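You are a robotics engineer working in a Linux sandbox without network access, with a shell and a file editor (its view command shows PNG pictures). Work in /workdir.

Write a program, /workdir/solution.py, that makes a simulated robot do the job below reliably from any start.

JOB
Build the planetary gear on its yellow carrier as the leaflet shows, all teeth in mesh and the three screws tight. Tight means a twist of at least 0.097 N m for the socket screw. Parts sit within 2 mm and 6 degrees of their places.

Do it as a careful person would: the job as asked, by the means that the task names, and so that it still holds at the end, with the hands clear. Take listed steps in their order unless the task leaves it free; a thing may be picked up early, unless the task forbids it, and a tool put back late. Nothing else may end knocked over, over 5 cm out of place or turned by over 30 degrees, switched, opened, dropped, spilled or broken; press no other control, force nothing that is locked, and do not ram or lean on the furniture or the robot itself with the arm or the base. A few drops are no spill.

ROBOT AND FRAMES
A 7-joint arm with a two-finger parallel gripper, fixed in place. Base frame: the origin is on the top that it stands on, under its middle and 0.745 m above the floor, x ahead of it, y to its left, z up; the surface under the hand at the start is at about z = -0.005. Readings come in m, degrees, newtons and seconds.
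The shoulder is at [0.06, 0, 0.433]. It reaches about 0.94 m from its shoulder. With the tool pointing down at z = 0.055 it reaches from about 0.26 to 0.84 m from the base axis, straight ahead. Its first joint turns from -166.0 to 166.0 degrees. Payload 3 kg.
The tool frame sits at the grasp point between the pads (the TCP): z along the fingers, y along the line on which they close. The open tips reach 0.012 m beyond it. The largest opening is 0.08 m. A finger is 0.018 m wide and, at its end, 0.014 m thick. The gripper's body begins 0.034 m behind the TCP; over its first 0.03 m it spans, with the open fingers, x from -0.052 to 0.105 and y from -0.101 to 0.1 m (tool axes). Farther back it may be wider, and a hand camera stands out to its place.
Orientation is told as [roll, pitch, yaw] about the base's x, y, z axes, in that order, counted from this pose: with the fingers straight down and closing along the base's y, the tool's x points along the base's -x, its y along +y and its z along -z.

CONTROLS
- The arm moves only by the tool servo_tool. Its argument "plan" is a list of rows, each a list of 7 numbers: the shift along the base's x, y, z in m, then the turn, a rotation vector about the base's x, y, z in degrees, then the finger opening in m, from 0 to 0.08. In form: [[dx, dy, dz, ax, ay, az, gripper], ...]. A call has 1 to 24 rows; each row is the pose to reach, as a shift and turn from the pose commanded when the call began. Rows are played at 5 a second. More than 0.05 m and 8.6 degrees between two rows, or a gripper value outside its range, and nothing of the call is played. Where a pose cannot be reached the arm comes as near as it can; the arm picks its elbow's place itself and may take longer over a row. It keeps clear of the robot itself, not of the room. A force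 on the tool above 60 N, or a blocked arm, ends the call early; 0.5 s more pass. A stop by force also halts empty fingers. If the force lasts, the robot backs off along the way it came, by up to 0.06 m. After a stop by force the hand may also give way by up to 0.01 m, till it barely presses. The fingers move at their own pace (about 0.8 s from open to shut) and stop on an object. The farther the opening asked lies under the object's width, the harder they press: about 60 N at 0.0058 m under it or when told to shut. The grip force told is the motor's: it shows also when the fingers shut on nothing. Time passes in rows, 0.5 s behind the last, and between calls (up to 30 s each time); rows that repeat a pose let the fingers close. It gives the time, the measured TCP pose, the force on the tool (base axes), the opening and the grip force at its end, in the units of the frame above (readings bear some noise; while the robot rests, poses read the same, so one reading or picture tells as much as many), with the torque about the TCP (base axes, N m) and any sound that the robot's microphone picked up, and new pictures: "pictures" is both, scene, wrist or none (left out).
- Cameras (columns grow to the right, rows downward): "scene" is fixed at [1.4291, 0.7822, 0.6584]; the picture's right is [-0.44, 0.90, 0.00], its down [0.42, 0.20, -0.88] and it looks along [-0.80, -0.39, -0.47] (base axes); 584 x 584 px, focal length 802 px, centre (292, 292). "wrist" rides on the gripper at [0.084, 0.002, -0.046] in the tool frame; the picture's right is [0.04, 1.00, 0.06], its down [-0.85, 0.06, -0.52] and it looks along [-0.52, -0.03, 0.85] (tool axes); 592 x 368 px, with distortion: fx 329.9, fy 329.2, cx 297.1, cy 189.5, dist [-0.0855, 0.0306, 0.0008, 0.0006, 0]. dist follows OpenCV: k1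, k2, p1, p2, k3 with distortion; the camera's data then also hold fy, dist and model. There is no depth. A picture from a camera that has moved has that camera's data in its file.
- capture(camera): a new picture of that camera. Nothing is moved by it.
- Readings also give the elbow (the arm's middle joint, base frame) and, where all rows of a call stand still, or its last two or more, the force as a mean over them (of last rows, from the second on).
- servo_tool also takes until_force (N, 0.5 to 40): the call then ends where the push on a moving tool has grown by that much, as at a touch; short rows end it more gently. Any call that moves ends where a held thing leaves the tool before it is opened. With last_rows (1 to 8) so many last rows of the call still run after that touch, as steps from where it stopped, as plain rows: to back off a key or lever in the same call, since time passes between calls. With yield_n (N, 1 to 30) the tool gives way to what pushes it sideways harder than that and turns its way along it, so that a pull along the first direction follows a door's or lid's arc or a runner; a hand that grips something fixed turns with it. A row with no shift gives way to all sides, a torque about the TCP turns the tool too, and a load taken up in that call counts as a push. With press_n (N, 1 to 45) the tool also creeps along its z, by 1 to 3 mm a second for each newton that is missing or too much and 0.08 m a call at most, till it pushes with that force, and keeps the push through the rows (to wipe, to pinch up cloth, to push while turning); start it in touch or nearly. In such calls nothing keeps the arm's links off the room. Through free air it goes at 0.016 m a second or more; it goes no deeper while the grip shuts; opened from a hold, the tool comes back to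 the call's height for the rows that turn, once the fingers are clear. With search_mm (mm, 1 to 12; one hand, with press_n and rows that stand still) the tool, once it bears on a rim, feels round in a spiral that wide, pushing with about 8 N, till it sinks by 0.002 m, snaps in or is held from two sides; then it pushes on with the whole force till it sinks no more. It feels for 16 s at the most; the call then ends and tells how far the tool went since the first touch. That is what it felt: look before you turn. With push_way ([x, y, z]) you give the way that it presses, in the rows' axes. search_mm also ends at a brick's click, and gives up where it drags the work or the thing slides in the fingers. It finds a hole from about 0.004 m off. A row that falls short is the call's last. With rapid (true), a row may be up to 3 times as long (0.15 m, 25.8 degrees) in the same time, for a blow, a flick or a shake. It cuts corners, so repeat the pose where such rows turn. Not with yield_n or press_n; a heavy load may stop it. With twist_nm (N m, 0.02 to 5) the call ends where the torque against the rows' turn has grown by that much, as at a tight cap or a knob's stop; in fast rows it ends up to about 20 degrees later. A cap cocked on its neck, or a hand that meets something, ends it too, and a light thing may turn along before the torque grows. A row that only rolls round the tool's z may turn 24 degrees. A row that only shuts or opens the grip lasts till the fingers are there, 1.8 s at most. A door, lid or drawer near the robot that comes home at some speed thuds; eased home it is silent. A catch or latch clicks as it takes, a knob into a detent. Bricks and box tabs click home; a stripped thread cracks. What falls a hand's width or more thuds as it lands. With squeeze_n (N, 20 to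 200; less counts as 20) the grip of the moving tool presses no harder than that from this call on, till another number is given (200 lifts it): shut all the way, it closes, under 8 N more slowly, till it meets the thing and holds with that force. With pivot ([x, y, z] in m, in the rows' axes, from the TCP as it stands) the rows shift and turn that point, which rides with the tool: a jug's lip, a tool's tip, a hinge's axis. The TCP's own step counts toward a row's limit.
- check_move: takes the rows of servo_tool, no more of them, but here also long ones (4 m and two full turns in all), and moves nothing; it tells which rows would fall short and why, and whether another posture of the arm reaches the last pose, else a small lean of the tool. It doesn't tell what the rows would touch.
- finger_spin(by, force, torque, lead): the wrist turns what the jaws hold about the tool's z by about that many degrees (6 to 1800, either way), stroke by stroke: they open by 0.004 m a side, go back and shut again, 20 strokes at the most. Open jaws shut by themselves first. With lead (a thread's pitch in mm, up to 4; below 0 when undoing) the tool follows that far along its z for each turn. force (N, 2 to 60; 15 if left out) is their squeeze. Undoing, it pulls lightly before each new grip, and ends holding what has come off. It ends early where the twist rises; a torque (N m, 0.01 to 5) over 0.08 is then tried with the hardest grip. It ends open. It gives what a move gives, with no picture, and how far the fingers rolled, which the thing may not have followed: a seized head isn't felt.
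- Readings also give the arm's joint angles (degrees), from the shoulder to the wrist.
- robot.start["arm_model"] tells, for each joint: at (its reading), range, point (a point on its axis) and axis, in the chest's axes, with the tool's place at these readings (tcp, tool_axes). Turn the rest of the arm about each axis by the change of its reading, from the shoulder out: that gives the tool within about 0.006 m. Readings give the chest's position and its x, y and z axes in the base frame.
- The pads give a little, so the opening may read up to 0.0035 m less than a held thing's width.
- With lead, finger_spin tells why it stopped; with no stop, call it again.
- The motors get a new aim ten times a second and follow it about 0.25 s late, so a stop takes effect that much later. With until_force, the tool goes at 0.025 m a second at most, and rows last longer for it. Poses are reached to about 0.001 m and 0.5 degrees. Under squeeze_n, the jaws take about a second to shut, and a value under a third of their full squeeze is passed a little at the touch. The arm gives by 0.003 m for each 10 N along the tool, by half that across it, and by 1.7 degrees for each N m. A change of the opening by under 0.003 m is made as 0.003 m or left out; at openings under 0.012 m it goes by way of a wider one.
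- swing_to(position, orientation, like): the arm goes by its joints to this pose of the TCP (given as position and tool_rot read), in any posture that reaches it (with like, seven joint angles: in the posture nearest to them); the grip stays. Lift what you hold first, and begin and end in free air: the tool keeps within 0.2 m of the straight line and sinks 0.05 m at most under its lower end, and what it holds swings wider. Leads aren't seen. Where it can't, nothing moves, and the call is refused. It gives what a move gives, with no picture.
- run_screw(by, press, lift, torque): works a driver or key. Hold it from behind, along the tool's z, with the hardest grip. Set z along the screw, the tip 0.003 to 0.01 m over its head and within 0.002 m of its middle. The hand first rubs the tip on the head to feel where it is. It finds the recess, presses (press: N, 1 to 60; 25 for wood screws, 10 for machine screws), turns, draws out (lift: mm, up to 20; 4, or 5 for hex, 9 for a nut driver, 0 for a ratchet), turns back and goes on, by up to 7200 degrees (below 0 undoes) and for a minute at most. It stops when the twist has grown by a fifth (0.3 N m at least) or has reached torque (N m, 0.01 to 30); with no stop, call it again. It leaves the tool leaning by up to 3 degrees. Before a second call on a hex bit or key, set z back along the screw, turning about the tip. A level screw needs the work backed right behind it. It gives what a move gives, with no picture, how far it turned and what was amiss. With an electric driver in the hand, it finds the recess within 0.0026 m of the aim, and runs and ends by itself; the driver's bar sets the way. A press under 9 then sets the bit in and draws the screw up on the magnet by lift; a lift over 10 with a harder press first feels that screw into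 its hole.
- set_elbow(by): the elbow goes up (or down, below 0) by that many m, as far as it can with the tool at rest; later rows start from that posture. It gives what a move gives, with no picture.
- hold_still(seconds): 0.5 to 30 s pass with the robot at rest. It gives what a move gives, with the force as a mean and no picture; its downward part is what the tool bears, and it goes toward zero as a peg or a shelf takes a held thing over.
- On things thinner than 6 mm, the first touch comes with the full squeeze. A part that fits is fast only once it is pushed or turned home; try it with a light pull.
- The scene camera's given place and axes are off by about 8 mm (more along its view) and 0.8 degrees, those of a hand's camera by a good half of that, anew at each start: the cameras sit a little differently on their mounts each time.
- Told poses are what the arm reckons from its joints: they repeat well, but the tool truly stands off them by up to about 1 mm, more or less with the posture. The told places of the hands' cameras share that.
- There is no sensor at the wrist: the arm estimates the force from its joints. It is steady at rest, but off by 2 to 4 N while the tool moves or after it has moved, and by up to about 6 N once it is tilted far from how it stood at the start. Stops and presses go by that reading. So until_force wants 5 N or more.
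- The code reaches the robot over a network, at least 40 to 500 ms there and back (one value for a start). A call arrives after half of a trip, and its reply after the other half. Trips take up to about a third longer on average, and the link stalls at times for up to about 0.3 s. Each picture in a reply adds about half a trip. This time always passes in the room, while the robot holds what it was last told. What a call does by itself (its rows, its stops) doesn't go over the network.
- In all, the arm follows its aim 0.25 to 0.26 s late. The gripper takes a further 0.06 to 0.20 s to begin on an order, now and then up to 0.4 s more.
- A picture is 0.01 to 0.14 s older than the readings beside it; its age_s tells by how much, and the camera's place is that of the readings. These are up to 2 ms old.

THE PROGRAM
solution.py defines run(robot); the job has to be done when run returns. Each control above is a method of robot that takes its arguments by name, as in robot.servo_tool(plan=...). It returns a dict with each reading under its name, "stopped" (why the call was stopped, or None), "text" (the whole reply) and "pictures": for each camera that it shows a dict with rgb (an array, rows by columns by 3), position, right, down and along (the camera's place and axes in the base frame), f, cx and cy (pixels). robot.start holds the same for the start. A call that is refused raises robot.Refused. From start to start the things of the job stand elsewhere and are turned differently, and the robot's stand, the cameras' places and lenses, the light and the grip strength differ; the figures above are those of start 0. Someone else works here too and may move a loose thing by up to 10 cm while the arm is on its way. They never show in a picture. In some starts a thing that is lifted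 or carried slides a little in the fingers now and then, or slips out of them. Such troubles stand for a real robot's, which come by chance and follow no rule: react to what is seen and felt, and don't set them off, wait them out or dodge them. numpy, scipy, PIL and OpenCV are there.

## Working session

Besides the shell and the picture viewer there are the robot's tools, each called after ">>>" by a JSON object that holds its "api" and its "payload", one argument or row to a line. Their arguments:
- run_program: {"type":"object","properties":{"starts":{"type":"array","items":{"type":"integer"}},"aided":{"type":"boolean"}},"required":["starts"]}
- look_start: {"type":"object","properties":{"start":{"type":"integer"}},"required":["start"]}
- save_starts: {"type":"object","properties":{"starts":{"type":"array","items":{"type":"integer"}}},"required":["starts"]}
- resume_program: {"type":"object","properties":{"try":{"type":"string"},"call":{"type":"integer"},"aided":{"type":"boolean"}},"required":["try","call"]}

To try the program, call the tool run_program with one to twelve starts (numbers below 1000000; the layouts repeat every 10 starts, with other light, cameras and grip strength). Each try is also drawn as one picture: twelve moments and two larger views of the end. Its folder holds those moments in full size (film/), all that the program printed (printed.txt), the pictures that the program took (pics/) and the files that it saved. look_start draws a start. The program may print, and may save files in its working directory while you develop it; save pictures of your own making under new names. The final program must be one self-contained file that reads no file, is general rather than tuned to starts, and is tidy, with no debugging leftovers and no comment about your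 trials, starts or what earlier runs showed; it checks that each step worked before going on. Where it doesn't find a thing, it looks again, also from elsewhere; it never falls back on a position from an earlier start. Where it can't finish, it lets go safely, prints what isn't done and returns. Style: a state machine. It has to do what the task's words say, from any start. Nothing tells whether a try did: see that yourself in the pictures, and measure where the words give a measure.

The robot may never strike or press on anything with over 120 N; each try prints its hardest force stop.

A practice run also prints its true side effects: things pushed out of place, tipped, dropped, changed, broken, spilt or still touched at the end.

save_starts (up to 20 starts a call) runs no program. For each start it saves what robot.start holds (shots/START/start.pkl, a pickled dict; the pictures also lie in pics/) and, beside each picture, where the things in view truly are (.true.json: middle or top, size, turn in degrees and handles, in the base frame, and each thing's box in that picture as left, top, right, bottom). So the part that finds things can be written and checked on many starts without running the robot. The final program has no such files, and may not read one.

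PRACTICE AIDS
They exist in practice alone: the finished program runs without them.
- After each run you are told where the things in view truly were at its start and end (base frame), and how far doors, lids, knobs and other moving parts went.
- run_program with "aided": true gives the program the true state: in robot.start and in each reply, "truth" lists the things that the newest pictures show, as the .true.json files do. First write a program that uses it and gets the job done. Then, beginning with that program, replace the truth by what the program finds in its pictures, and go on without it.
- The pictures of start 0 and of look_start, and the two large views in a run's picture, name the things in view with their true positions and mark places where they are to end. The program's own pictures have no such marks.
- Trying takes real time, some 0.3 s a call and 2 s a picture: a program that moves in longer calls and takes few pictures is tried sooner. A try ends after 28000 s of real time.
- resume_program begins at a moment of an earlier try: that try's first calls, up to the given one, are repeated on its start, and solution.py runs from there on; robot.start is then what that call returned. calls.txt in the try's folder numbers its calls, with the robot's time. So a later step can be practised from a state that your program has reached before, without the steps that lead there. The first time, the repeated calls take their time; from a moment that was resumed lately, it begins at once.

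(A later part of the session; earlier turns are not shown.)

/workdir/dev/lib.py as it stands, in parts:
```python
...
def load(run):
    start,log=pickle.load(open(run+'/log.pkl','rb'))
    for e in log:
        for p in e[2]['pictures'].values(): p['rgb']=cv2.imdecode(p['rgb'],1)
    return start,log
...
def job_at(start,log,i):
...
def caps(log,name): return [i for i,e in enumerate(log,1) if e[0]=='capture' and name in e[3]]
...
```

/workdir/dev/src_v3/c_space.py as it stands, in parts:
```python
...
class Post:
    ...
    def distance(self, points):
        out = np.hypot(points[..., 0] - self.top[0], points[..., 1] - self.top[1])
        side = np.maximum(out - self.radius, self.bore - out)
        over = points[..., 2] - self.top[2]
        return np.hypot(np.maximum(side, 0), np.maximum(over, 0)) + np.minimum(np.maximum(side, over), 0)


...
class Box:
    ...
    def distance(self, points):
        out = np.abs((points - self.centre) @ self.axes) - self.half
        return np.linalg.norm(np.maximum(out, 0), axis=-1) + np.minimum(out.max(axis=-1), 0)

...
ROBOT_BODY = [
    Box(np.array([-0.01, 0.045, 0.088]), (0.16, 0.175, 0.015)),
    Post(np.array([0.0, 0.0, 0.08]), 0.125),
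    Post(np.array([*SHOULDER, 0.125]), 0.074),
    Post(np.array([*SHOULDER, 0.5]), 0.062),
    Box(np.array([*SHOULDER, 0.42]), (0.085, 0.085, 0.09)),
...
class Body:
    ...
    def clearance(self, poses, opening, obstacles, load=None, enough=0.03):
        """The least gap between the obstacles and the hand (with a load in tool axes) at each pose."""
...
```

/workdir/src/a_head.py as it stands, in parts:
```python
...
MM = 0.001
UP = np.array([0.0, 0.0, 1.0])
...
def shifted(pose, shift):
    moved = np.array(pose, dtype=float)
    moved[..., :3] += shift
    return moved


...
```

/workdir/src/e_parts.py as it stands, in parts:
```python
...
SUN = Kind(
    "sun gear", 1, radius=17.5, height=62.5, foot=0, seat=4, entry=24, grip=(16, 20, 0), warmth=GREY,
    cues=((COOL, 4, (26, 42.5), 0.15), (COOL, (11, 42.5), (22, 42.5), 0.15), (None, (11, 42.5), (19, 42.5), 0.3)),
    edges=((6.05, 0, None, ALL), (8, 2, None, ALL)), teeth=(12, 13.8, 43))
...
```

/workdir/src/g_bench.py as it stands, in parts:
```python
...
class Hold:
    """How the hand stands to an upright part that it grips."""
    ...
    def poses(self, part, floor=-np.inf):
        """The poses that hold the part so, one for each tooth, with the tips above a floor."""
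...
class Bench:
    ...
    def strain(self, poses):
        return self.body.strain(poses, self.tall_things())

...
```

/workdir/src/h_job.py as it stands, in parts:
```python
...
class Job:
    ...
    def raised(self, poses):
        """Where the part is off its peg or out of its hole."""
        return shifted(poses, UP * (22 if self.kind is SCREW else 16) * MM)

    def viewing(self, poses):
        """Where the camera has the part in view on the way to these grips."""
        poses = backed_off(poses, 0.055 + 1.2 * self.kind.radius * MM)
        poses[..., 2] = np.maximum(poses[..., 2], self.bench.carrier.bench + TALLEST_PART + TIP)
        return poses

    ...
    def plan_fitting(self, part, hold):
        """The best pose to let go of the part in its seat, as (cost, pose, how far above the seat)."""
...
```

```bash
cd /workdir && cat src/f_arm.py src/g_bench.py
```

```text
# ---------------------------------------------------------------------------- the arm

class Arm:
    """Moves the tool through absolute poses and keeps track of the pose that is commanded."""

    def __init__(self, robot):
        self.robot = robot
        self.reading = robot.start
        joints = robot.start["joint angles"]
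        self.pose = np.array([0, 0, 0, joints[0] + joints[2] - joints[4] - joints[6], 0, 0])
        self.pose = self.measured
        self.opening = min(robot.start["opening"], WIDE_OPEN)

    @property
    def measured(self):
        roll, pitch, yaw = self.reading["tool_rot"]
        return np.array([*self.reading["position"], self.pose[3] + wrap(yaw - self.pose[3]), pitch, roll])

    @property
    def joints(self):
        return np.array(self.reading["joint angles"])

    @property
    def width(self):
        return self.reading["opening"]

    @property
    def jolted(self):
        """Whether the last call was stopped by the force limit, after which the hand gives way."""
        return "passed its limit" in (self.reading["stopped"] or "")

    def rows(self, poses, openings):
        turns = (attitude(poses) * attitude(self.pose).inv()).as_rotvec(degrees=True)
        return np.column_stack([poses[:, :3] - self.pose[:3], turns, np.broadcast_to(openings, len(poses))]).tolist()

    def play(self, poses, openings=None, **options):
        """Plays one row for each pose; tells why the call ended early, if it did."""
        way = np.vstack([self.pose, poses])
        rows = self.rows(way[1:], self.opening if openings is None else openings)
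        self.reading = self.robot.servo_tool(plan=rows, **options)
        self.pose, self.opening = way[-1], rows[-1][6]
        stopped, short = self.reading["stopped"], self.reading.get("out of reach, approached as far as the arm can")
        if stopped or short or "press_n" in options:
            way = np.linspace(way[:-1], way[1:], 50, axis=1).reshape(-1, 6)
            off = way - self.measured
            off[:, 3:] = wrap(off[:, 3:]) * MM
            self.pose = way[np.linalg.norm(off, axis=1).argmin()]
            if "row's line" not in (stopped or ""):
                self.pose = self.measured
        if short:
            raise Trouble("a pose is out of reach")
        return stopped

    def play_all(self, poses, **options):
        for batch in np.array_split(poses, (len(poses) - 1) // 24 + 1):
            stopped = self.play(batch, **options)
            if stopped:
                return stopped
        return None

    def paced(self, way, speed):
        """One pose for each row of a move that starts and ends gently."""
        way = np.vstack([self.pose, way])
        turns = np.degrees((attitude(way[1:]) * attitude(way[:-1]).inv()).magnitude())
        lengths = np.linalg.norm(np.diff(way[:, :3], axis=0), axis=1)
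        clock = np.append(0, np.cumsum(np.maximum(lengths / (0.2 * speed), turns / 8.2) + 1e-6))
        pace = np.ones(int(np.ceil(clock[-1] + 0.9)))
        pace[[0, -1]] = 0.55
        ticks = np.append(np.cumsum(pace) / pace.sum(), 1) * clock[-1]
        return np.column_stack([np.interp(ticks, clock, column) for column in way.T])

    def recentre(self, trust):
        """The commanded pose is not told and drifts; this draws it toward the pose that is measured."""
        self.pose = self.pose + trust * (self.measured - self.pose)

    def go(self, way, speed=0.2):
        """A move through free air."""
        for leg in (way, way[-1:]):
            stopped = self.play_all(self.paced(leg, speed))
            if stopped:
                raise Trouble(f"a move ended early ({stopped})")
            off = self.measured - self.pose
            if np.linalg.norm(off[:3]) < 1.3 * MM and np.abs(off[3:]).max() < 0.8:
                self.recentre(0.3)
                return
            NOTE("sync", off * [1000, 1000, 1000, 1, 1, 1])
            self.pose = self.measured
        if np.linalg.norm(off[:3]) > 4 * MM:
            raise Trouble("a move fell short")

    def probe(self, poses, force=7):
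        """Goes through poses until the tool touches something; tells whether it did."""
        return bool(self.play_all(poses, until_force=force))

    def feel(self, goal, force=7):
        """Probes along a straight line, very slowly toward its end."""
        length = max(np.linalg.norm(goal[:3] - self.pose[:3]), MM)
        left = np.append(np.arange(0, 12, 1.5), np.arange(12, 300, 3.2)) * MM
        return self.probe(goal + np.outer(left[left < length][::-1] / length, self.pose - goal), force)

    def push(self, goal):
        """Pushes firmly down toward a pose; the arm gives, so it aims deeper."""
        self.probe(np.linspace(self.pose, shifted(goal, -UP * (GIVE * FIRM_PUSH + 5 * MM)), 24), FIRM_PUSH)

    def jaws(self, opening):
        self.play([self.pose] * 3, opening)

    def shut(self, squeeze):
        self.play([self.pose] * 6, 0, squeeze_n=squeeze)

    def reaches(self, way):
        """Asks the robot whether it could go through these poses."""
        way = way[np.unique(np.linspace(0, len(way) - 1, 24).round().astype(int))]
        return not self.robot.check_move(plan=self.rows(way, self.opening)).get("would fall short")

    def raise_elbow(self):
        """The elbow creeps sideways from move to move, toward whatever stands beside the robot."""
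        self.reading = self.robot.set_elbow(by=0.3)
        if self.reading["stopped"]:
            self.pose = self.measured
            raise Trouble("the elbow was stopped")

    def swing(self, goal, joints):
        """Goes by the joints into the posture nearest to these angles; tells whether the robot did."""
        turn = [goal[5], goal[4], wrap(goal[3])]
        try:
            self.reading = self.robot.swing_to(position=goal[:3].tolist(), orientation=turn, like=joints.tolist())
        except self.robot.Refused:
            return False
        self.pose = goal
        if self.reading["stopped"]:
            self.pose = self.measured
            raise Trouble("a swing was stopped")
        return True


# ---------------------------------------------------------------------------- the work place

@dataclass(frozen=True)
class Hold:
    """How the hand stands to an upright part that it grips."""
    pitch: float
    twist: float  # the tool's yaw less the bearing of a tooth

    def poses(self, part, floor=-np.inf):
        """The poses that hold the part so, one for each tooth, with the tips above a floor."""
        count = part.kind.teeth[0] or 60
        poses = poses_at(part.top, part.turn + self.twist + np.arange(count) * 360 / count, [self.pitch])
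        lean = np.radians(self.pitch)
        tips = max(part.top[2] - part.kind.grip[1] * part.unit, floor)
        poses[:, 2] = tips + TIP * np.cos(lean) + PAD_HALF * abs(np.sin(lean))
        by_corner = self.pitch > 15
        poses[:, :3] += heading(poses[:, 3]) * (TIP * np.sin(lean) - PAD_HALF * np.cos(lean) * by_corner)
        if part.kind is RING:
            poses[:, :3] += heading(poses[:, 3] - self.twist) * (RING.radius - RING.grip[0] / 2) * part.unit
        return poses


class Bench:
    """What is known of the work place, and the ways to move and to look in it."""

    def __init__(self, robot):
        self.robot = robot
        self.arm = Arm(robot)
        self.body = Body(robot.start)
        self.mount = np.zeros(6)
        self.cast = np.zeros(3, dtype=np.float32)
        self.carrier = None
        self.leaflet = None
        self.key = []
        self.loose = []
        self.mistaken = []  # parts that were not there at a close look
        self.bare = []  # spots on the bench from which a part was taken
        self.fitted = []  # (kind, number of its pin)
        self.load = None  # the outline of the part in the hand, in tool axes

    @property
    def unit(self):
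        return self.carrier.scale * MM

    def seat(self, kind, number):
        """The part as it is to sit. Teeth mesh if every planet points a tooth away from the sun."""
        foot = self.carrier.centre if kind.central else self.carrier.pins()[number]
        turn = self.carrier.turn + 120 * number + (180 / RING.teeth[0] if kind is RING else 0)
        return Part(kind, foot + UP * (kind.seat + kind.height) * self.unit, self.unit, turn)

    def wanted(self, kind):
        return [number for number in range(kind.count) if (kind, number) not in self.fitted]

    def next_kind(self):
        return next((kind for kind in ORDER if self.wanted(kind)), None)

    def tall_things(self):
        return self.key + [self.leaflet] * bool(self.leaflet)

    def obstacles(self, without=None):
        things = ROBOT_BODY + self.tall_things()
        if self.carrier:
            centre, scale = self.carrier.centre, self.carrier.scale
            things += [Post(np.append(centre[:2], self.carrier.bench), 2.0), Post(centre, CARRIER_RADIUS * scale)]
            things += [Post(pin + UP * PIN_HEIGHT * scale, PIN_RADIUS * scale) for pin in self.carrier.pins()]
            parts = [self.seat(*place) for place in self.fitted] + self.loose
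            things += [post for part in parts if part is not without for post in part.shape()]
        return things

    def strain(self, poses):
        return self.body.strain(poses, self.tall_things())

    def gaps(self, poses):
        return self.body.clearance(poses, self.arm.width, self.obstacles(), self.load)

    def easiest(self, poses, cost, margin=0.012):
        """The pose with the least cost and strain among those that are free, or None."""
        cost = cost + self.strain(poses) + np.abs(poses[:, 3] - self.arm.pose[3]) / 300
        cost[self.gaps(poses) < margin] = np.inf
        return poses[cost.argmin()] if np.isfinite(cost.min()) else None

    def free_way(self, goal):
        """The lowest way to a pose that keeps clear of everything and that the arm can follow, or None.

        A wrist that is about to flip over may come round if the tool first goes outward and leans.
        """
        start, (roll, bend) = self.arm.pose, self.arm.joints[4:6]
        leads = [start[None]]
        if abs(roll) > 90 and bend < 0:
            out = shifted(start, 0.08 * heading(bearing(start[:2] - SHOULDER)) + 0.01 * UP)
            leads += [line(start, out + (0, 0, 0, 0, *lean[:2])) for lean in spokes(8) * (10 - bend)]
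        lowest = min(start[2], goal[2])
        if self.carrier and apart(start, goal) > 0.06:
            hang = TIP if self.load is None else max(TIP, -(self.load @ tool_axes(start)[2]).min())
            lowest = max(lowest, self.carrier.bench + TALLEST_PART + hang + 0.01)
        for height, lead in product(np.arange(lowest, max(start[2], goal[2], SURVEY_HEIGHT) + 0.08, 0.02), leads):
            way = np.vstack([lead[:-1], arc(lead[-1], goal, height)])
            gaps = self.gaps(way)
            needs = [gaps[end] + 0.15 * apart(way, way[end]) - 1.5 * MM for end in (0, -1)]
            if np.all(gaps >= np.minimum(np.minimum(*needs), 0.02)) and self.arm.reaches(way):
                return way
        return None

    def leads_away(self, way, margin):
        """Whether a way keeps that far from things, or at least as far as where it begins."""
        gaps = self.gaps(way)
        return gaps.min() >= min(gaps[0] - 1.5 * MM, margin)

    def rise(self, height, speed):
        """Lifts the hand toward a height, as far as the way is free and no joint comes to its end."""
        start = self.arm.pose
        for top in np.arange(height, start[2], -0.025):
            way, beyond = (line(start, at_height(start, end)) for end in (top, top + 0.02))
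            if (self.gaps(way[:1])[0] < MM or self.leads_away(way, 3 * MM)) and self.arm.reaches(beyond):
                self.arm.go(way, speed)
                return

    def swing_toward(self, goal):
        """Brings the arm into an easy posture high over the bench; tells whether it could."""
        self.rise(SWING_HEIGHT, 0.15)
        azimuth = bearing(self.arm.pose[:2] - SHOULDER)
        outward = np.append(SHOULDER, SWING_HEIGHT) + 0.45 * heading(azimuth)
        poses = np.vstack([at_height(goal, max(goal[2], SWING_HEIGHT)),
                           poses_at(outward, [self.arm.pose[3], azimuth, azimuth + 90], [0])])
        for pose, joints, reached in zip(poses, *self.body.solve(poses)):
            way = self.body.poses(np.linspace(self.arm.joints, joints, 40))
            NOTE("swing", self.arm.joints, joints, reached, self.gaps(way)[0], self.gaps(way).min())
            if reached and self.leads_away(way, 0.02) and self.arm.swing(pose, joints):
                return True
        return False

    def travel(self, goal):
        """Goes to a pose. The arm changes its posture where it has to, and after its wrist has flipped."""
        far = apart(self.arm.pose, goal) > 0.12
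        if far and self.load is None and abs(self.arm.joints[4]) > 120:
            self.swing_toward(goal)
        if self.body.elbow_lean(self.arm.joints) > (0.08 if far else 0.16):
            NOTE("elbow", self.body.elbow_lean(self.arm.joints), self.arm.joints)
            self.arm.raise_elbow()
            NOTE("elbow2", self.body.elbow_lean(self.arm.joints), self.arm.joints, (self.arm.measured - self.arm.pose) * [1000, 1000, 1000, 1, 1, 1])
        for swings_left in (2, 1, 0):
            way = self.free_way(goal)
            if way is not None:
                self.arm.go(way, 0.22 if self.load is None else 0.16)
                return
            if not (swings_left and self.swing_toward(goal)):
                raise Trouble("no free way is found")

    def snap(self):
        """A picture from the hand, without the fingers and the leaflet."""
        view = View(self.robot.capture(camera="wrist")["pictures"]["wrist"])
        self.correct(view)
        pose = self.arm.measured
        for side in (1, -1):
            view.blank(finger_points(self.arm.width, side, 1.5) @ tool_axes(pose).T + pose[:3])
        return view

    def correct(self, view):
        view.remount(self.mount)
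        view.cast = self.cast
        if self.leaflet:
            view.blank(self.leaflet.lattice())
            view.blank(ROBOT_BODY[0].lattice())

    def look_down_at(self, spot, distance, lowest=-np.inf):
        """A picture of a spot from as steeply above as the arm allows, or None."""
        poses = self.body.aimed_at(spot, distance, poses_at(spot, range(0, 360, 15), range(0, 61, 10)))
        slant = np.degrees(np.arccos(-(tool_axes(poses) @ self.body.lens_axes[:, 2])[:, 2]))
        pose = self.easiest(poses, (slant / 20) ** 2 + np.where(poses[:, 2] < lowest, np.inf, 0), 0.025)
        if pose is None:
            return None
        self.travel(pose)
        return self.snap()

    def overview(self, turn, distance):
        """Pictures from high up, of the carrier and all round it."""
        centre = self.carrier.centre
        spots = centre + heading(bearing(centre[:2] - SHOULDER) + turn + 60 * np.arange(6)) * distance
        views = [self.look_down_at(spot, 0.42, SURVEY_HEIGHT) for spot in spots]
        return [view for view in views if view]

    def on_carrier(self, point):
        return apart(point, self.carrier.centre) < CARRIER_RADIUS * self.carrier.scale

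    def sightings(self, views, kind, feet):
        """Likely tops of such parts where they are laid out or at these heights, as (score, point), the best first."""
        carrier, found = self.carrier, []
        for foot in {kind.foot, *feet}:
            high = foot * MM >= CARRIER_HEIGHT
            if not high or kind is self.next_kind():
                level = np.append(carrier.centre[:2], carrier.bench + foot * MM + kind.height * self.unit)
                trust = 1 if foot == kind.foot else 0.6 if high else 0.9
                found += [(trust * score, top) for score, top in search(views, kind, self.unit, level, 0.55)
                          if self.on_carrier(top) == high]
        return sorted(found, key=lambda peak: -peak[0])

    def take_stock(self, views, feet=()):
        """Finds the parts that are still to be fitted; tells whether all are there."""
        unit = self.unit
        self.loose = [part for part in self.loose if self.on_carrier(part.top) and part not in self.mistaken]
        for kind in (RING, KEEPER, PLANET, BUTTON, COLLAR, SCREW, BEARING, WASHER, SUN):
            count = len(self.wanted(kind)) - sum(part.kind is kind for part in self.loose)
            seated = [self.seat(*place) for place in self.fitted if place[0] is kind]
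            for score, top in self.sightings(views, kind, feet) if count else ():
                others = self.loose + seated + [part for part in self.mistaken if part.kind is kind and score < 0.6]
                taken = self.key + [Post(part.top, part.kind.radius * unit) for part in others]
                ground = np.append(top[:2], self.carrier.bench)
                if count and all(thing.distance(ground) > 0.3 * kind.radius * unit for thing in taken):
                    NOTE("stock", kind.name, top, round(score, 2))
                    self.loose.append(Part(kind, top, unit, doubt=(5 if feet else 2) * MM))
                    count -= 1
        return len(self.loose) == sum(len(self.wanted(kind)) for kind in ORDER)

    def sight_carrier(self, view, reach):
        """Takes the carrier's place from a picture; tells whether it shows there."""
        before, found = self.carrier, locate_carrier(view, self.carrier, reach)
        NOTE("carrier", reach, 0, found and ((found.centre - before.centre) / MM, found.turn - before.turn))
        if found:
            if apart(found.centre, before.centre) > 6 * MM or abs(found.turn - before.turn) > 4:
                found = with_pins_seen([view], found, covered=not self.wanted(KEEPER))
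            self.carrier = replace(found, centre=at_height(found.centre, before.centre[2]))
        return bool(found)

    def look_at_carrier(self, pose):
        """Finds the carrier anew, if it can be with the hand turned as in that pose."""
        stands = ((34, 0.205, 0), (34, 0.205, 0.08), (34, 0.205, -0.08), (24, 0.22, 0), (30, 0.31, 0))
        for slant, distance, side in stands:
            lean = np.radians(slant - pose[4])
            lens = distance * (UP * np.cos(lean) - heading(pose[3]) * np.sin(lean)) + side * heading(pose[3] + 90)
            stand = self.easiest(self.body.with_lens_at(self.carrier.centre + lens, pose[None]), 0)
            if stand is not None:
                self.travel(stand)
                if self.sight_carrier(self.snap(), 0.02):
                    return
        view = self.look_down_at(self.carrier.centre, 0.24)
        if not (view and self.sight_carrier(view, 0.02)):
            raise Trouble("the carrier is not where it was")
```

```bash
cd /workdir && cat dev/lib.py dev/p53.py dev/mkres.py dev/spy.py dev/exp4.py dev/ed.py; cat dev/dr4.py; ls dev; ls
```

```text
import glob,pickle,json,sys,os
_ns=globals()
for _f in sorted(glob.glob('/workdir/src/*.py')): exec(compile(open(_f).read(),_f,'exec'),_ns)
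from PIL import Image
np.set_printoptions(precision=4,suppress=True,linewidth=170)
import warnings; warnings.simplefilter('ignore')
def load(run):
    start,log=pickle.load(open(run+'/log.pkl','rb'))
    for e in log:
        for p in e[2]['pictures'].values(): p['rgb']=cv2.imdecode(p['rgb'],1)
    return start,log
def truth(i): return json.load(open(f'/workdir/shots/{i%10}/pics/000_scene.true.json'))['things']
def show(colours): return np.clip(np.exp(np.nan_to_num(colours))-12,0,255).astype(np.uint8)
def grid(ims,cols,out='/workdir/v/m.png'):
    h=max(i.shape[0] for i in ims);w=max(i.shape[1] for i in ims)
    W=np.zeros((h*((len(ims)+cols-1)//cols),w*cols,3),np.uint8)
    for j,i in enumerate(ims): W[j//cols*h:j//cols*h+i.shape[0],j%cols*w:j%cols*w+i.shape[1]]=i
    Image.fromarray(W).save(out)
def survey_of(k,tags=('survey',)):
    mount,car,cast=pickle.load(open('/workdir/dev/cache.pkl','rb'))[k]
    start,log=load(f'/workdir/runs/006_start{k}')
    views=[]
    for e in log:
        if e[0]=='capture' and e[4]['k'] in tags:
            v=View(e[2]['pictures']['wrist']); v.remount(mount); v.cast=cast.astype(np.float32)
            pose=np.array([*last['position'],*last['tool_rot'][::-1]])
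            for side in (1,-1): v.blank(finger_points(last['opening'],side,2)@tool_axes(pose).T+pose[:3])
            views.append(v)
        if 'position' in e[2]: last=e[2]
    return views,Carrier(*car),start
exec(open('/workdir/dev/spy.py').read(),_ns)
def NOTE(*a): print(*a)
def job_at(start,log,i):
    # i: index (1-based) of a capture call
    last=next(e[2] for e in log[:i][::-1] if 'position' in e[2])
    class R:
        Refused=Exception
        def capture(self,camera): return log[i-1][2]
    R.start=start
    j=Job(R()); s=log[i-1][4]; restore(j,s); j.arm.reading=last; j.arm.pose=s['pose']
    return j
def caps(log,name): return [i for i,e in enumerate(log,1) if e[0]=='capture' and name in e[3]]
def view_at(start,log,i): return job_at(start,log,i).bench.snap()
def crop(v,kind,u,top,size=240):
    R=min(kind.radius,70)*u*1.25+0.003
    p=Plan(v,top,R,2*R/size); im=show(p.colours).copy()
    px=lambda q:tuple(((v.to_height(q,top[2])[:2]-top[:2]+R)/p.step*16).round().astype(int).tolist())
    for radius,depth,mix,side in kind.edges:
        c=top-UP*depth*u
        for q in c+spokes(24)*radius*u: cv2.circle(im,px(q),8,(0,255,255),-1,shift=4)
        pts=trace_circle(v,c,radius*u,1.4*MM,mix,72)
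        away=np.cos(np.radians(bearing(pts-c)-bearing(pts-v.place)))
        for q in pts[side*away>=0]: cv2.circle(im,px(q),12,(255,0,0),-1,shift=4)
    return im
def mcase(case):
    views=[]
    for r,s in case[1]:
        p=dict(r['pictures']['wrist']); p['rgb']=cv2.imdecode(p['rgb'],1); v=View(p); v.remount(s['mount']); v.cast=s['cast']
        for side in (1,-1): v.blank(finger_points(s['width'],side,1.5)@tool_axes(s['pose']).T+s['pose'][:3])
        views.append(v)
    k=next(k for k in ORDER if k.name==s['part'][0])
    return views,Part(k,*s['part'][1:4])
def survey(f):
    s,L=pickle.load(open(f,'rb')); views=[]
    for r,t in L:
        p=dict(r['pictures']['wrist']); p['rgb']=cv2.imdecode(p['rgb'],1); v=View(p); v.remount(s['mount']); v.cast=s['cast']
        for side in (1,-1): v.blank(finger_points(t['width'],side,1.5)@tool_axes(t['pose']).T+t['pose'][:3])
        v.blank(Box(*s['leaflet']).lattice()); v.blank(ROBOT_BODY[0].lattice()); views.append(v)
    return views,Carrier(*s['carrier']),s
from lib import *
import time
def NOTE(*a): pass
for run in sys.argv[1:]:
    start,log=load('runs/'+run)
    i=caps(log,'look_at_part')[0]
    j=job_at(start,log,i); b=j.bench; out=[]
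    for k in ORDER:
        for n,p in enumerate([p for p in b.loose if p.kind is k]):
            j.kind,j.number=k,n
            if np.hypot(*p.top[:2])<.3:
                c,h,pose=j.plan_grasp(p)
                out.append(f"{k.name[-7:]} {p.top[:2].round(2)} c{c:.1f} p{h and h.pitch} y{pose[3] if h else 0:.0f} g{b.body.clearance(pose[None],j.opening(.0035),ROBOT_BODY)[0]*1000 if h else 0:.0f}")
            b.loose.remove(p); b.fitted.append((k,n))
    print(run,' | '.join(out))
# mkres.py run call state  -> dev/res.py that restores the job's state at that capture call
from lib import *
start,log=load('runs/'+sys.argv[1]); i=int(sys.argv[2])
s=next(e[4] for e in log[:i][::-1] if e[4]); last=dict(next(e[2] for e in log[:i][::-1] if 'position' in e[2]))
if log[i-1][0]!='capture':
    s['cmd']=np.array([*last['position'],s['cmd'][3]+wrap(last['tool_rot'][2]-s['cmd'][3]),0,0]); s['width']=last['opening']
st=dict(start.get('first',start)); pickle.dump((s,st,last),open('/workdir/dev/res.pkl','wb'))
open('/workdir/dev/res.py','w').write(f'''

import pickle as _p
_S, _ST, _LAST = _p.load(open('/workdir/dev/res.pkl', 'rb'))
_b = Bench.__init__
def _bi(self, robot):
    robot.start = _ST
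    _b(self, robot)
Bench.__init__ = _bi
_fc = Job.find_carrier
def _first(self):
    Job.find_carrier = _fc
    restore(self, _S)
    self.arm.reading, self.arm.pose, self.arm.opening = _LAST, _S.get('cmd', _S['pose']), min(_S['width'], 0.08)
    return self.{sys.argv[3]}
Job.find_carrier = _first
''')


_run = run
def run(robot):
    import pickle, time, traceback
    log = []
    def pack():
        for p in log[-1][2]['pictures'].values() if log else ():
            if p['rgb'].ndim == 3: p['rgb'] = cv2.imencode('.png', p['rgb'])[1]
    class Spy:
        start = robot.start
        Refused = robot.Refused
        def __getattr__(self, name):
            def call(**kw):
                pack(); r = getattr(robot, name)(**kw)
                st = [f.name for f in traceback.extract_stack()[:-1]]
                log.append((name, kw, r, st[len(st) - 1 - st[::-1].index('run'):], _state() if name == 'capture' else {}))
                TAG['last'] = r; TAG['n'] = len(log); r['real'] = __import__('os').times().elapsed
                extra = {k: v for k, v in r.items() if k not in KNOWN and not k.startswith('stopped')}
                if extra or r.get('stopped') and 'as was asked' not in r['stopped']: NOTE('!', st[-3], (r.get('stopped') or '')[:70], extra)
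                return r
            return call
    try:
        _run(Spy())
    except BaseException:
        NOTE(traceback.format_exc())
        print('CRASH')
    finally:
        pack()
        pickle.dump((globals().get("_ST", robot.start), log), open('log.pkl', 'wb'))
        NOTE('cpu', round(time.process_time()), __import__('resource').getrusage(0).ru_maxrss // 1024)
TAG = {'n': 0}
KNOWN = ['real', 'text', 'time', 'position', 'tool_rot', 'contact_force', 'wrist_torque', 'opening', 'finger_force', 'joint angles', 'elbow', "joints allow a turn about the tool's z of", 'chest position', 'chest axes', 'truth', 'pictures', 'mean force', 'taken', 'every row is in reach', 'stops so far', 'the tool went since the first touch']
def restore(job, s):
    b = job.bench; K = {k.name: k for k in ORDER}
    mk = lambda p: Part(K[p[0]], np.array(p[1]), *p[2:])
    b.mount, b.cast, b.carrier = s['mount'], s['cast'], Carrier(*s['carrier'])
    b.leaflet, b.key = s['leaflet'] and Box(*s['leaflet']), [Post(*s['key'][0]), Box(*s['key'][1])] if s['key'] and len(s['key']) == 2 else []
    b.fitted = [(K[k], n) for k, n in s['fitted']]; b.loose = [mk(p) for p in s['loose']]
    job.kind, job.number, job.pick, job.put = K.get(s['kind']), s['number'], s['pick'], s.get('put')
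    job.done = {(K[k], n) for k, n in s.get('done', [f for f in s['fitted'] if 'screw' not in f[0]])}; job.calibrated = True
    b.bare, b.load, job.hold, job.rise = s.get('bare', []), s.get('load'), s.get('hold') and Hold(*s['hold']), s.get('rise', 0)
    job.part = s['part'] and next((p for p in b.loose if apart(p.top, s['part'][1]) < 1e-6), mk(s['part']))
_init = Job.__init__
def _keep(self, robot):
    _init(self, robot); TAG['job'] = self
Job.__init__ = _keep
def _state():
    j = TAG['job']; b = j.bench; c = b.carrier
    pp = lambda p: p and (p.kind.name, p.top.copy(), p.unit, p.turn)
    bb = lambda x: x and (x.centre, x.half, x.axes)
    return dict(mount=b.mount, cast=b.cast, carrier=c and (c.centre, c.turn, c.scale), kind=j.kind and j.kind.name, number=j.number,
                part=pp(j.part), pose=j.arm.measured, cmd=j.arm.pose.copy(), width=j.arm.width, fitted=[(k.name, n) for k, n in b.fitted],
                loose=[pp(p) for p in b.loose], leaflet=bb(b.leaflet), key=b.key and [(b.key[0].top, b.key[0].radius), bb(b.key[1])], pick=j.pick, done=[(k.name, n) for k, n in j.done],
                put=j.put, bare=list(b.bare), load=b.load, hold=j.hold and (j.hold.pitch, j.hold.twist), rise=j.rise)
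def NOTE(*a):
    import re
    text = re.sub(r'\s+', ' ', ' '.join(map(str, a)))
    text = re.sub(r'-?\d+\.\d{3,}(e-?\d+)?', lambda m: '%.4g' % round(float(m[0]), 4), text)
    with open('notes.txt', 'a') as f: print(TAG['n'], text, file=f)
np.set_printoptions(precision=4, suppress=True, linewidth=170, legacy='1.25')
if hasattr(Job, 'exp'):
    _exp = Job.exp
    def _guard(self):
        try: return _exp(self)
        except Exception as e: raise SystemError(e)
    Job.exp = _guard
def TRUE(job, *a):
    if 'truth' not in TAG['last']:
        TAG.setdefault('tr', []).append(a[-1] if a[0] else 'x')
        if a[0] == 'end': NOTE('tighten', TAG.pop('tr'))
        return
    r = TAG['last']
    if a[0] == 'before':
        job.robot.capture(camera='scene'); r = job.robot.capture(camera='wrist'); TAG['tr'] = []
    if a[0] == 'end': return NOTE('tighten', ' '.join(TAG['tr']))
    s = [t['yaw'] for t in r['truth'] if t['name'][:8] == 'socket s' and apart(t['centre'], job.put) < .02] + [np.nan]
    c = [t['yaw'] for t in r['truth'] if t['name'][:8] == 'planet c'] + [np.nan]
    if a[0] == 'before': TAG['y0'] = (s[0], c[0]); return
    TAG['tr'].append('%s%.0f' % ('' if a[0] else 'x', wrap(TAG['y0'][0] - s[0])) + ('/%.1f/%.1f' % (wrap(c[0] - TAG['y0'][1]), a[1]) if a[1] or abs(wrap(c[0] - TAG['y0'][1])) > .5 else ''))

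def _drops(self):
    import pickle
    b, arm = self.bench, self.arm
    rng = np.random.default_rng(int(abs(b.carrier.centre[0]) * 1e5))
    for kind, count in ((SCREW, 3), (BEARING, 3), (SUN, 1), (PLANET, 1), (COLLAR, 1)):
        for n in range(count):
            try:
                self.kind, self.number = kind, 0
                parts = [part for part in b.loose if part.kind is kind]
                cost, self.hold, self.pick, self.part = min([(*self.plan_grasp(p), p) for p in parts], key=lambda plan: plan[0])
                state = self.look_at_part
                while state != self.carry: state = state()
                at = 0
                if n or kind is not SCREW and kind is not BEARING:
                    goal = at_height(self.plan_fitting(self.part, self.hold)[1], b.carrier.bench + 0.14)
                    way = b.free_way(goal)
                    if way is not None:
                        rows = arm.paced(way, 0.16)[:24]; at = rng.integers(0, max(1, len(rows) - 5))
                        arm.play(rows, np.where(np.arange(len(rows)) >= at, 0.06, 0))
                arm.jaws(0.08); b.load = None
                NOTE('dropped', kind.name, at, arm.measured)
            except Trouble as t:
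                NOTE('TROUBLE', t); self.let_go()
    b.overview(30, 0.3); b.overview(0, 0.36); b.overview(15, 0.16)
    self.undone = lambda: []
Job.choose_part = _drops
def sub(f,a,b,n=1):
    f='/workdir/'+(f if '/' in f else 'src/'+f); s=open(f).read(); assert s.count(a)>=1,(f,a)
    assert n==0 or s.count(a)==1,('many',a)
    open(f,'w').write(s.replace(a,b))
def cut(f,a,b,new):
    f='/workdir/src/'+f; s=open(f).read(); i=s.index(a); j=s.index(b,i) if b else len(s)
    open(f,'w').write(s[:i]+new+s[j:])
from lib import *
def NOTE(*a): pass
D=pickle.load(open('dev/drops.pkl','rb')); ims=[]
for k,(views,T,s,start) in D.items():
    class R: Refused=Exception
    R.start=start; j=Job(R()); restore(j,s); b=j.bench
    f=b.sightings(views,SCREW,(0,9,22)); out=[]
    for sc,p in f:
        if all(apart(p,q)>.012 for _,q in out): out.append((sc,p))
    print(k,[(round(float(sc),2),round((p[2]-b.carrier.bench)*1000)) for sc,p in out[:4]])
    for sc,p in (out+[out[-1]]*4)[:4]:
        vs=[v for v in views if np.isfinite(v.colours(p+spokes(6)*.02)).all()]
        v=min(vs,key=lambda v:abs(apart(v.place,p)-.25),default=views[0]); ims.append(show(Plan(v,p,0.036,0.0005).colours))
grid(ims,8)
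cache.pkl
cache.py
cal0.npy
calls.py
dr.py
dr2.py
dr3.py
dr4.py
drops.pkl
ed.py
exp.py
exp1.py
exp2.py
exp3.py
exp4.py
fl.py
fl2.py
fl3.py
fl4.py
fl5.py
flips.pkl
g0.py
g1.py
g2.py
g3.py
g4.py
g5.py
k1.py
layouts.pkl
layouts2.pkl
leaf.pkl
lib.py
m1.py
m2.py
m3.py
m4.py
m5.py
m6.py
mkres.py
mset.pkl
mset.py
p1.py
p53.py
pics.py
res.pkl
res.py
s1.py
s2.py
s3.py
s4.py
s5.py
s6.py
s7.py
slips.py
sm.py
spy.py
src_v1
src_v2
src_v3
st.py
sv
sv.py
t1.py
t_survey.py
ts.py
tw.py
v81.py
v88.py
x.py
build.sh
dev
mont.py
nv.sh
pics
runs
shots
solution.py
src
start0
v
```

```bash
cd /workdir && cat dev/v88.py dev/v81.py dev/dr2.py dev/dr3.py && tail -n 25 runs/040_start88/notes.txt | cut -c1-200 && cat dev/sm.py
```

```text
from lib import *
start,log=load('runs/040_start88'); p=np.array([0.149,0.112,0.03]); ims=[]; c=[]
for i in caps(log,'find_parts'):
    if 483<i<530:
        v=View(log[i-1][2]['pictures']['wrist']); q=v.pixels(p[None])[0] if hasattr(v,'pixels') else None
        if q is not None and 40<q[0]<550 and 30<q[1]<330: c.append((np.linalg.norm(v.place-p),i))
print(sorted(c))
for _,i in sorted(c)[:2]:
    pic=log[i-1][2]['pictures']['wrist']; v=View(pic); im=pic['rgb'].copy()
    for q in v.pixels(ROBOT_BODY[0].lattice()[ROBOT_BODY[0].lattice()[:,2]>0.1]):
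        if np.isfinite(q).all() and abs(q).max()<2000: cv2.circle(im,tuple(q.astype(int).tolist()),1,(255,0,0),-1)
    ims.append(im)
grid(ims,2)
from lib import *
start,log=load('runs/040_start81'); p=np.array([0.316,-0.501,0.0]); ims=[]; c=[]
for i,e in enumerate(log,1):
    if 843<i<1030 and e[0]=='capture':
        v=View(e[2]['pictures']['wrist']); q=v.pixels(p[None])[0]
        if 40<q[0]<550 and 30<q[1]<300: c.append((round(np.linalg.norm(v.place-p),2),i))
c=[x for k,x in enumerate(sorted(c)) if k==0 or x[0]!=sorted(c)[k-1][0]]; print(c)
for _,i in c[:8]:
    v=view_at(start,log,i); ims.append(show(Plan(v,p,0.05,0.0004).colours))
grid(ims,4)
from lib import *
D=pickle.load(open('dev/drops.pkl','rb')); ims=[]
for k,(views,T,s,start) in D.items():
    c=Carrier(*s['carrier']); print(k,[(t['name'][:3],t['tilt']) for t in T if t['tilt']>3])
    key=s['key'][0][0]; mid=(c.centre+key)/2; mid[2]=c.bench+.005; tot=0;w=0
    for v in views:
        p=Plan(v,mid,0.3,0.001); sight=v.place-p.points; ww=((sight[...,2]/(sight**2).sum(-1))**14*np.isfinite(p.colours[...,0]))[...,None]
        tot=tot+ww*np.nan_to_num(p.colours); w=w+ww
    ims.append(show(tot/(w+1e-9))); print(mid[:2]-.3)
grid(ims,2)
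from lib import *
D=pickle.load(open('dev/drops.pkl','rb')); ims=[]
for k,p in (('20',[0.631,0.24,0.005]),('26',[0.318,0.08,0.002]),('26',[0.5,0.192,0.0])):
    views=D[k][0]; p=np.array(p)
    for v in sorted((v for v in views if np.isfinite(v.colours(p+spokes(6)*.02)).all()),key=lambda v:np.linalg.norm(v.place-p))[:5]:
        ims.append(show(Plan(v,p,0.03,0.0004).colours))
grid(ims,5)
715 ! look_down_at {'out of reach, approached as far as the arm can': 'row 1'}
715 elbow2 0.0616 [ 29.4 -21.5 -30.2 152.9 -26.5 85.4 -13.6] [ 0.0593 0.2618 -0.1074 -0.04 0. 0.14 ]
721 stock ring gear [0.6388 0.1985 0.0147] 0.92
721 stock keeper plate [0.4213 0.2485 0.0128] 0.94
721 stock spacer collar [ 0.3913 -0.239 0.0174] 0.91
721 stock spacer collar [ 0.2938 -0.1765 0.0174] 0.91
721 stock spacer collar [ 0.3426 -0.2078 0.0174] 0.89
721 stock socket screw [0.6951 0.4297 0.0221] 0.8
721 stock socket screw [0.7238 0.4147 0.0221] 0.79
721 stock socket screw [0.6676 0.446 0.0166] 0.77
721 stock sun gear [0.1551 0.1035 0.0516] 0.54
739 stock ring gear [0.6376 0.1985 0.0147] 0.96
739 stock keeper plate [0.4213 0.2485 0.0128] 0.98
739 stock spacer collar [ 0.3913 -0.239 0.0174] 0.97
739 stock spacer collar [ 0.3426 -0.2078 0.0174] 0.97
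739 stock spacer collar [ 0.2938 -0.1765 0.0174] 0.95
739 stock socket screw [0.6951 0.4297 0.0221] 0.92
739 stock socket screw [0.7238 0.4147 0.0221] 0.92
739 stock socket screw [0.6663 0.4447 0.0221] 0.88
739 stock sun gear [0.1538 0.1097 0.0516] 0.76
739 key [Post(top=array([0.6169, 0.4705, 0.0971]), radius=0.0096, bore=-1.0), Box(centre=array([0.6169, 0.4705, 0.0971]), half=array([0.0116, 0.0317, 0.0116]), axes=array([[-0.8866, -0.4626, 0. ], [ 0
739 ===== sun gear 0
739 plan inf None None
739 TROUBLE no way to grip a sun gear is found
742 cpu 237 320
# compact summary of runs: sm.py PREFIX [-v]
import sys,glob,re
V='-v' in sys.argv
num=lambda s:[float(x) for x in re.findall(r'-?(?:\d+\.?\d*(?:e-?\d+)?|inf)',s)]
for d in sorted(glob.glob('/workdir/runs/'+sys.argv[1]+'*')):
    out=[]; cur=[]; odd=False
    def flush():
        global cur,odd
        if cur and (odd or V): out.append(' '.join(cur))
        cur=[]; odd=False
    for l in open(d+'/notes.txt'):
        n,_,l=l.strip().partition(' '); w=l.split(' ')[0]
        if w=='=====': flush(); t=l.split(); cur=[f"[{n}]"+(t[1] if t[1] in('planet','sun','ring','keeper') else t[2])+t[3]]
        elif w=='measure':
            v=num(l); bad=abs(v[5])>2.5 or v[6]<.35 or v[7]<.5 or v[9]<.45
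            if V or bad: cur.append(f'z{v[5]:.1f},a{v[6]:.1f},s{v[7]:.1f}'+(f',c{v[9]}' if v[9]<.45 else '')); odd|=bad
        elif w=='replan': v=num(l); cur.append(f'p{v[1]:.0f}') if len(v)>1 and v[1] else 0
        elif w=='inserted': v=num(l); cur.append(f"i{v[2]:.1f}"); odd|=v[2]>2 and 'True' in l and ('ring0' not in cur[0] or 'bearing' in cur[0] or len(cur)>3)
        elif w in('pushed',): v=num(l[l.index('['):]); cur.append(f"{w}({v[0]:.1f},{v[1]:.1f},{v[2]:.1f})"); odd=True
        elif w=='seat': v=num(l); cur.append('seat'+','.join(f'{x:.1f}' for x in v)); odd|=max(map(abs,v))>1.5
        elif w in('keeper','proud'): cur.append(w[0]+'%.1f'%num(l)[0])
        elif w=='tighten': t=l[8:].replace("'",'').split(', ')[1:-1]; cur.append(f't{len(t)}x{t.count("x")}:{t[-1]}' if t else l[8:]); odd|=V or '-t' in sys.argv
        elif w=='carrier':
            v=num(l)
            if 'None' in l: cur.append('nocar') if V else 0
            elif max(abs(v[2]),abs(v[3]))>2.2 or abs(v[5])>1.5: cur.append(f'car({v[2]:.1f},{v[3]:.1f},{v[5]:.1f})'); odd=True
        elif w=='sync': v=num(l); cur.append('sync%.1f'%sum(x*x for x in v[:3])**.5)
        elif w=='elbow': cur.append('e%.2f'%num(l)[0]) if V else 0
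        elif w=='elbow2': v=num(l[6:]); bad=v[0]>.12 or max(map(abs,v[8:11]))>1.3; odd|=bad; cur.append('E%.2f/%.1f'%(v[0],max(map(abs,v[8:11])))) if bad else 0
        elif w=='swing': cur.append('swing'); odd=True
        elif w=='TROUBLE': cur.append(f'!!{n} '+l[8:110]); odd=True
        elif w=='Traceback': cur.append(l[-500:]); odd=True
        elif w=='!' and not l.endswith("can': 'row 1'}") and 'would fall' not in l and 'sank and' not in l and 'torque grew' not in l and not re.match(r"! \w+ \{'hardest",l): cur.append(f'!{n}'+l[1:100]); odd=True
    flush(); print('##',d[14:],open(d+'/printed.txt').read().strip()[:150]); print(('\n' if V else ' | ').join(out))
```

```bash
cd /workdir && cat src/d_carrier.py; ls runs | tail -n 30 | tr '\n' ' '; df -h . | tail -n 1
```

```text
# ---------------------------------------------------------------------------- the carrier

@dataclass
class Carrier:
    centre: np.ndarray  # the middle of its face
    turn: float = 0.0  # the bearing of the first pin
    scale: float = 1.0

    @property
    def bench(self):
        return self.centre[2] - CARRIER_HEIGHT * self.scale

    def holes(self):
        return self.centre + heading(self.turn + 15 + 30 * np.arange(12)) * BOLT_CIRCLE * self.scale

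    def pins(self):
        """The feet of the three pins."""
        return self.centre + heading(self.turn + 120 * np.arange(3)) * PIN_CIRCLE * self.scale


def spot_carrier(view):
    """Places where a yellow rim runs round a grey face, as (score, point)."""
    plan = Plan(view, np.array([0.25, 0.0, BENCH_GUESS + CARRIER_HEIGHT]), 0.75, 4 * MM)
    yellow = yellowness(plan.colours)
    face = np.maximum(plan.around(yellow, 53 * MM, 24), plan.around(yellow, 45 * MM, 24))
    scores = [share(plan.around(yellow, BOLT_CIRCLE * scale, 24) - face, 0.35) for scale in (0.93, 1.0, 1.07)]
    return plan.peaks(cv2.GaussianBlur(np.max(scores, axis=0), (0, 0), 0.7), 0.5, 0.08, 3)


def find_bolt_circle(view, guess, reach):
    """The carrier as one picture shows it, with the numbers and places of its bolt holes."""
    plan = Plan(view, guess.centre, CARRIER_RADIUS + reach, 0.8 * MM)
    red = plan.colours[..., 0]
    depth = np.min(plan.around(red, 4.6 * MM * guess.scale, 8), axis=0) - cv2.GaussianBlur(red, (0, 0), 1.5)
    yellow = np.median(plan.around(yellowness(plan.colours), 4.6 * MM * guess.scale, 8), axis=0)
    spots = np.array([point for _, point in plan.peaks(depth * (yellow > 0.3), 0.15, 5 * MM, 50)])
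    best, support = None, 3
    for first in spots:
        for second in spots[np.abs(apart(spots, first) / (36.2 * MM * guess.scale) - 1) < 0.16]:
            chord = second - first
            centre = first + chord / 2 + np.cross(UP, chord) / (2 * np.tan(np.radians(15)))
            turn = guess.turn + wrap(bearing(first - centre) - 15 - guess.turn, 30)
            carrier = Carrier(centre, turn, apart(first, centre) / BOLT_CIRCLE)
            miss = apart(carrier.holes()[:, None], spots).min(axis=1)
            count = np.clip(1 - (miss / (6 * MM)) ** 2, 0, 1).sum()
            if count > support:
                best, support = carrier, count
    if best is None:
        return None
    numbers, places = [], []
    for number, hole in enumerate(best.holes()):
        spot = spots[apart(spots, hole).argmin()]
        rim = trace_circle(view, spot, BOLT_HOLE * best.scale, 2 * MM, (1, 0.5, 0), 24)
        if apart(spot, hole) < 5 * MM and len(rim) >= 20:
            place, radius, scatter = fit_circle(rim, spot, BOLT_HOLE)
            if abs(radius - BOLT_HOLE * best.scale) < 0.7 * MM and scatter < 0.25 * MM:
                numbers.append(number)
                places.append(place)
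    return (best, np.array(numbers), np.array(places)) if len(numbers) >= 4 else None


def locate_carrier(view, carrier, reach):
    """The carrier's place as the arm reckons it in the posture of this view."""
    found = find_bolt_circle(view, carrier, reach)
    if found is None:
        return None
    rough, numbers, places = found

    def misses(values):
        holes = Carrier(values[:3], values[3], carrier.scale).holes()[numbers]
        off = (view.to_height(places, values[2]) - holes)[:, :2]
        return np.append(off, 0.3 * (values[2] - carrier.centre[2])) / MM

    fit = least_squares(misses, [*rough.centre, rough.turn], loss="soft_l1", f_scale=0.15, x_scale="jac")
    if np.median(np.abs(fit.fun)) > 0.3 or abs(fit.x[2] - carrier.centre[2]) > 3 * MM:
        return None
    return Carrier(fit.x[:3], fit.x[3], carrier.scale)


def calibrate(views, guess):
    """Solves for the camera's mount and for the carrier from views of the bolt holes."""
    sightings = []
    for view in views:
        found = find_bolt_circle(view, guess, 0.04)
        if found:
            guess = found[0]
            sightings.append((view, found[1], view.pixels(found[2])))
    if len(sightings) < 5:
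        raise Trouble("the carrier's bolt holes are not seen")

    def misses(values):
        holes = Carrier(values[:3], *values[3:5]).holes()
        off = [values[5:8] / 0.01, values[8:] / 0.02]
        for view, numbers, pixels in sightings:
            view.remount(values[5:])
            off.append((view.pixels(holes[numbers]) - pixels).ravel())
        return np.concatenate(off)

    start = np.concatenate([guess.centre, [guess.turn, guess.scale], np.zeros(6)])
    fit = least_squares(misses, start, loss="soft_l1", f_scale=0.7, x_scale="jac")
    if np.percentile(np.abs(fit.fun), 95) > 1.8:
        raise Trouble("the views of the carrier do not agree")
    for view in views:
        view.remount(fit.x[5:])
    return fit.x[5:], with_pins_seen(views, Carrier(fit.x[:3], *fit.x[3:5]))


def with_pins_seen(views, carrier, covered=False):
    """The carrier turned by whole bolt holes to where the pins' dark holes or the keeper's blue arms show."""

    def evidence(choice):
        tops = choice.pins() + UP * PIN_HEIGHT * choice.scale
        rims = tops + spokes(8)[:, None] * (8 if covered else 4.5) * MM * choice.scale
        if covered:
            return np.mean([share(view.colours(rims) @ COOL, 0.6) for view in views])
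        return np.mean([share((view.colours(rims) - view.colours(tops))[..., 1], 0.6) for view in views])

    return max((replace(carrier, turn=carrier.turn + step) for step in (0, 30, -30, -60)), key=evidence)


def turn_between(before, after, carrier, axis):
    """How far the gears on the carrier have turned about an upright axis from one picture to another."""
    level = carrier.centre + UP * RING.height * MM * carrier.scale
    points = Plan(before, level, CARRIER_RADIUS, MM).points
    points = points[apart(points, level) < RING.radius * MM * carrier.scale]
    angles, scatters = np.arange(-HARD_STROKE - 5, 5, 0.5), []
    for angle in angles:
        change = after.colours(swung(points, angle, axis)) - before.colours(points)
        scatters.append(np.nanmean(np.abs(change - np.nanmedian(change))))
    return angles[np.argmin(scatters)]


def colour_cast(views, carrier):
    """The camera's tint, read off the carrier's grey face."""
    face = carrier.centre + spokes(36) * 55 * MM * carrier.scale
    colours = np.concatenate([view.colours(face) + view.cast for view in views])
    unclipped = colours[colours.max(axis=1) <= np.nanpercentile(colours.max(axis=1), 30)]
    return np.median(unclipped - unclipped.mean(axis=1, keepdims=True), axis=0)
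038_start75 038_start76 038_start77 038_start78 038_start79 039_start53 040_start80 040_start81 040_start82 040_start83 040_start84 040_start85 040_start86 040_start87 040_start88 040_start89 041_start84 042_start84 043_start84 044_start84 045_start84 046_start84 047_start84 048_start84 049_start84 050_start84 051_start20 051_start21 051_start24 051_start26 /dev/vda        252G  7.6G   74G  10% /
```

```bash
cd /workdir && cat > dev/x.py <<'EOF'
from lib import *
def NOTE(*a): pass
start,log=load('runs/040_start88')
i=[i for i in caps(log,'find_carrier_again') if i>483][1]
j=job_at(start,log,i); b=j.bench
p=[p for p in b.loose if p.kind is SUN][0]; print(i,p.top,b.carrier.bench)
for top in (p.top.copy(),np.array([0.149,0.112,0.0516])):
  p.top=top
  j.kind,j.number=SUN,0
  obstacles, opening = b.obstacles(without=p), j.opening(3.5 * MM)
  print(ROBOT_BODY[0].distance(top))
  for pitch in (-12,0,12,24,32,38,44,50,56,62,70):
    hold=Hold(pitch,0); poses=hold.poses(p,b.carrier.bench+.0008)
    stands = (shifted(poses, UP * 2 * MM), j.raised(poses), j.viewing(poses))
    g=np.array([j.body.clearance(s,opening,obstacles) for s in stands])*1000
    st=np.maximum(b.strain(poses),b.strain(stands[2]))
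    k=np.argmax(np.where(np.isfinite(st),g[0],-99))
    print(pitch,poses[k,3].round(),g[:,k].round(1),st[k].round(1),j.plan_fitting(p,hold)[0].round(1))
EOF
PYTHONPATH=dev python3 dev/x.py
```

```text
Traceback (most recent call last):
  File "/workdir/dev/x.py", line 1, in <module>
    from lib import *
  File "/workdir/dev/lib.py", line 3, in <module>
    for _f in sorted(glob.glob('/workdir/src/*.py')): exec(compile(open(_f).read(),_f,'exec'),_ns)
                                                      ~~~~^^^^^^^^^^^^^^^^^^^^^^^^^^^^^^^^^^^^^^^^
  File "/workdir/src/a_head.py", line 9, in <module>
    import cv2
ModuleNotFoundError: No module named 'cv2'
```

```bash
cd /workdir && echo $PYTHONPATH; python3 dev/x.py
```

```text
531 [0.1537 0.1093 0.0516] -0.008290812348134507
0.021719295631131615
-12 0.0 [ -7.7 -13.8 -41.9] inf 0.3
0 0.0 [-5.6 -5.6 -2. ] inf 0.2
12 0.0 [-9.3 -5.4  4.1] inf 0.2
24 0.0 [-6.6 -2.3  5.1] inf 0.2
32 60.0 [ -7.4  -9.9 -19.6] 0.6 0.2
38 30.0 [ -5.1  -3.3 -13.5] 0.3 0.2
44 0.0 [ -2.9 -13.4  25.8] 0.3 0.2
50 60.0 [ -4.6  -5.4 -17.7] 0.0 0.2
56 150.0 [ -2.  -14.1 -14.8] 0.5 0.2
62 150.0 [ -2.8 -12.7 -14.7] 0.3 0.2
70 30.0 [ -2.4  -7.3 -28.4] 0.0 0.2
0.021399999999999995
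-12 0.0 [ -8.6 -13.8 -45.2] inf 0.3
0 0.0 [ -7.4 -10.3  -6.3] inf 0.2
12 0.0 [-14.   -3.9   2.5] inf 0.2
24 0.0 [-11.2  -5.5   2.1] inf 0.2
32 0.0 [-3.6 -2.7  9.6] 0.9 0.2
38 0.0 [-3.7 -2.  15.9] 0.5 0.2
44 30.0 [ -4.   -5.2 -19.6] 0.2 0.2
50 60.0 [ -4.6  -8.8 -21.8] 0.0 0.2
56 0.0 [-6.  -5.9 28. ] 0.1 0.2
62 150.0 [ -6.2 -12.8 -14.7] 0.3 0.2
70 30.0 [ -3.8 -12.  -33. ] 0.0 0.2
```

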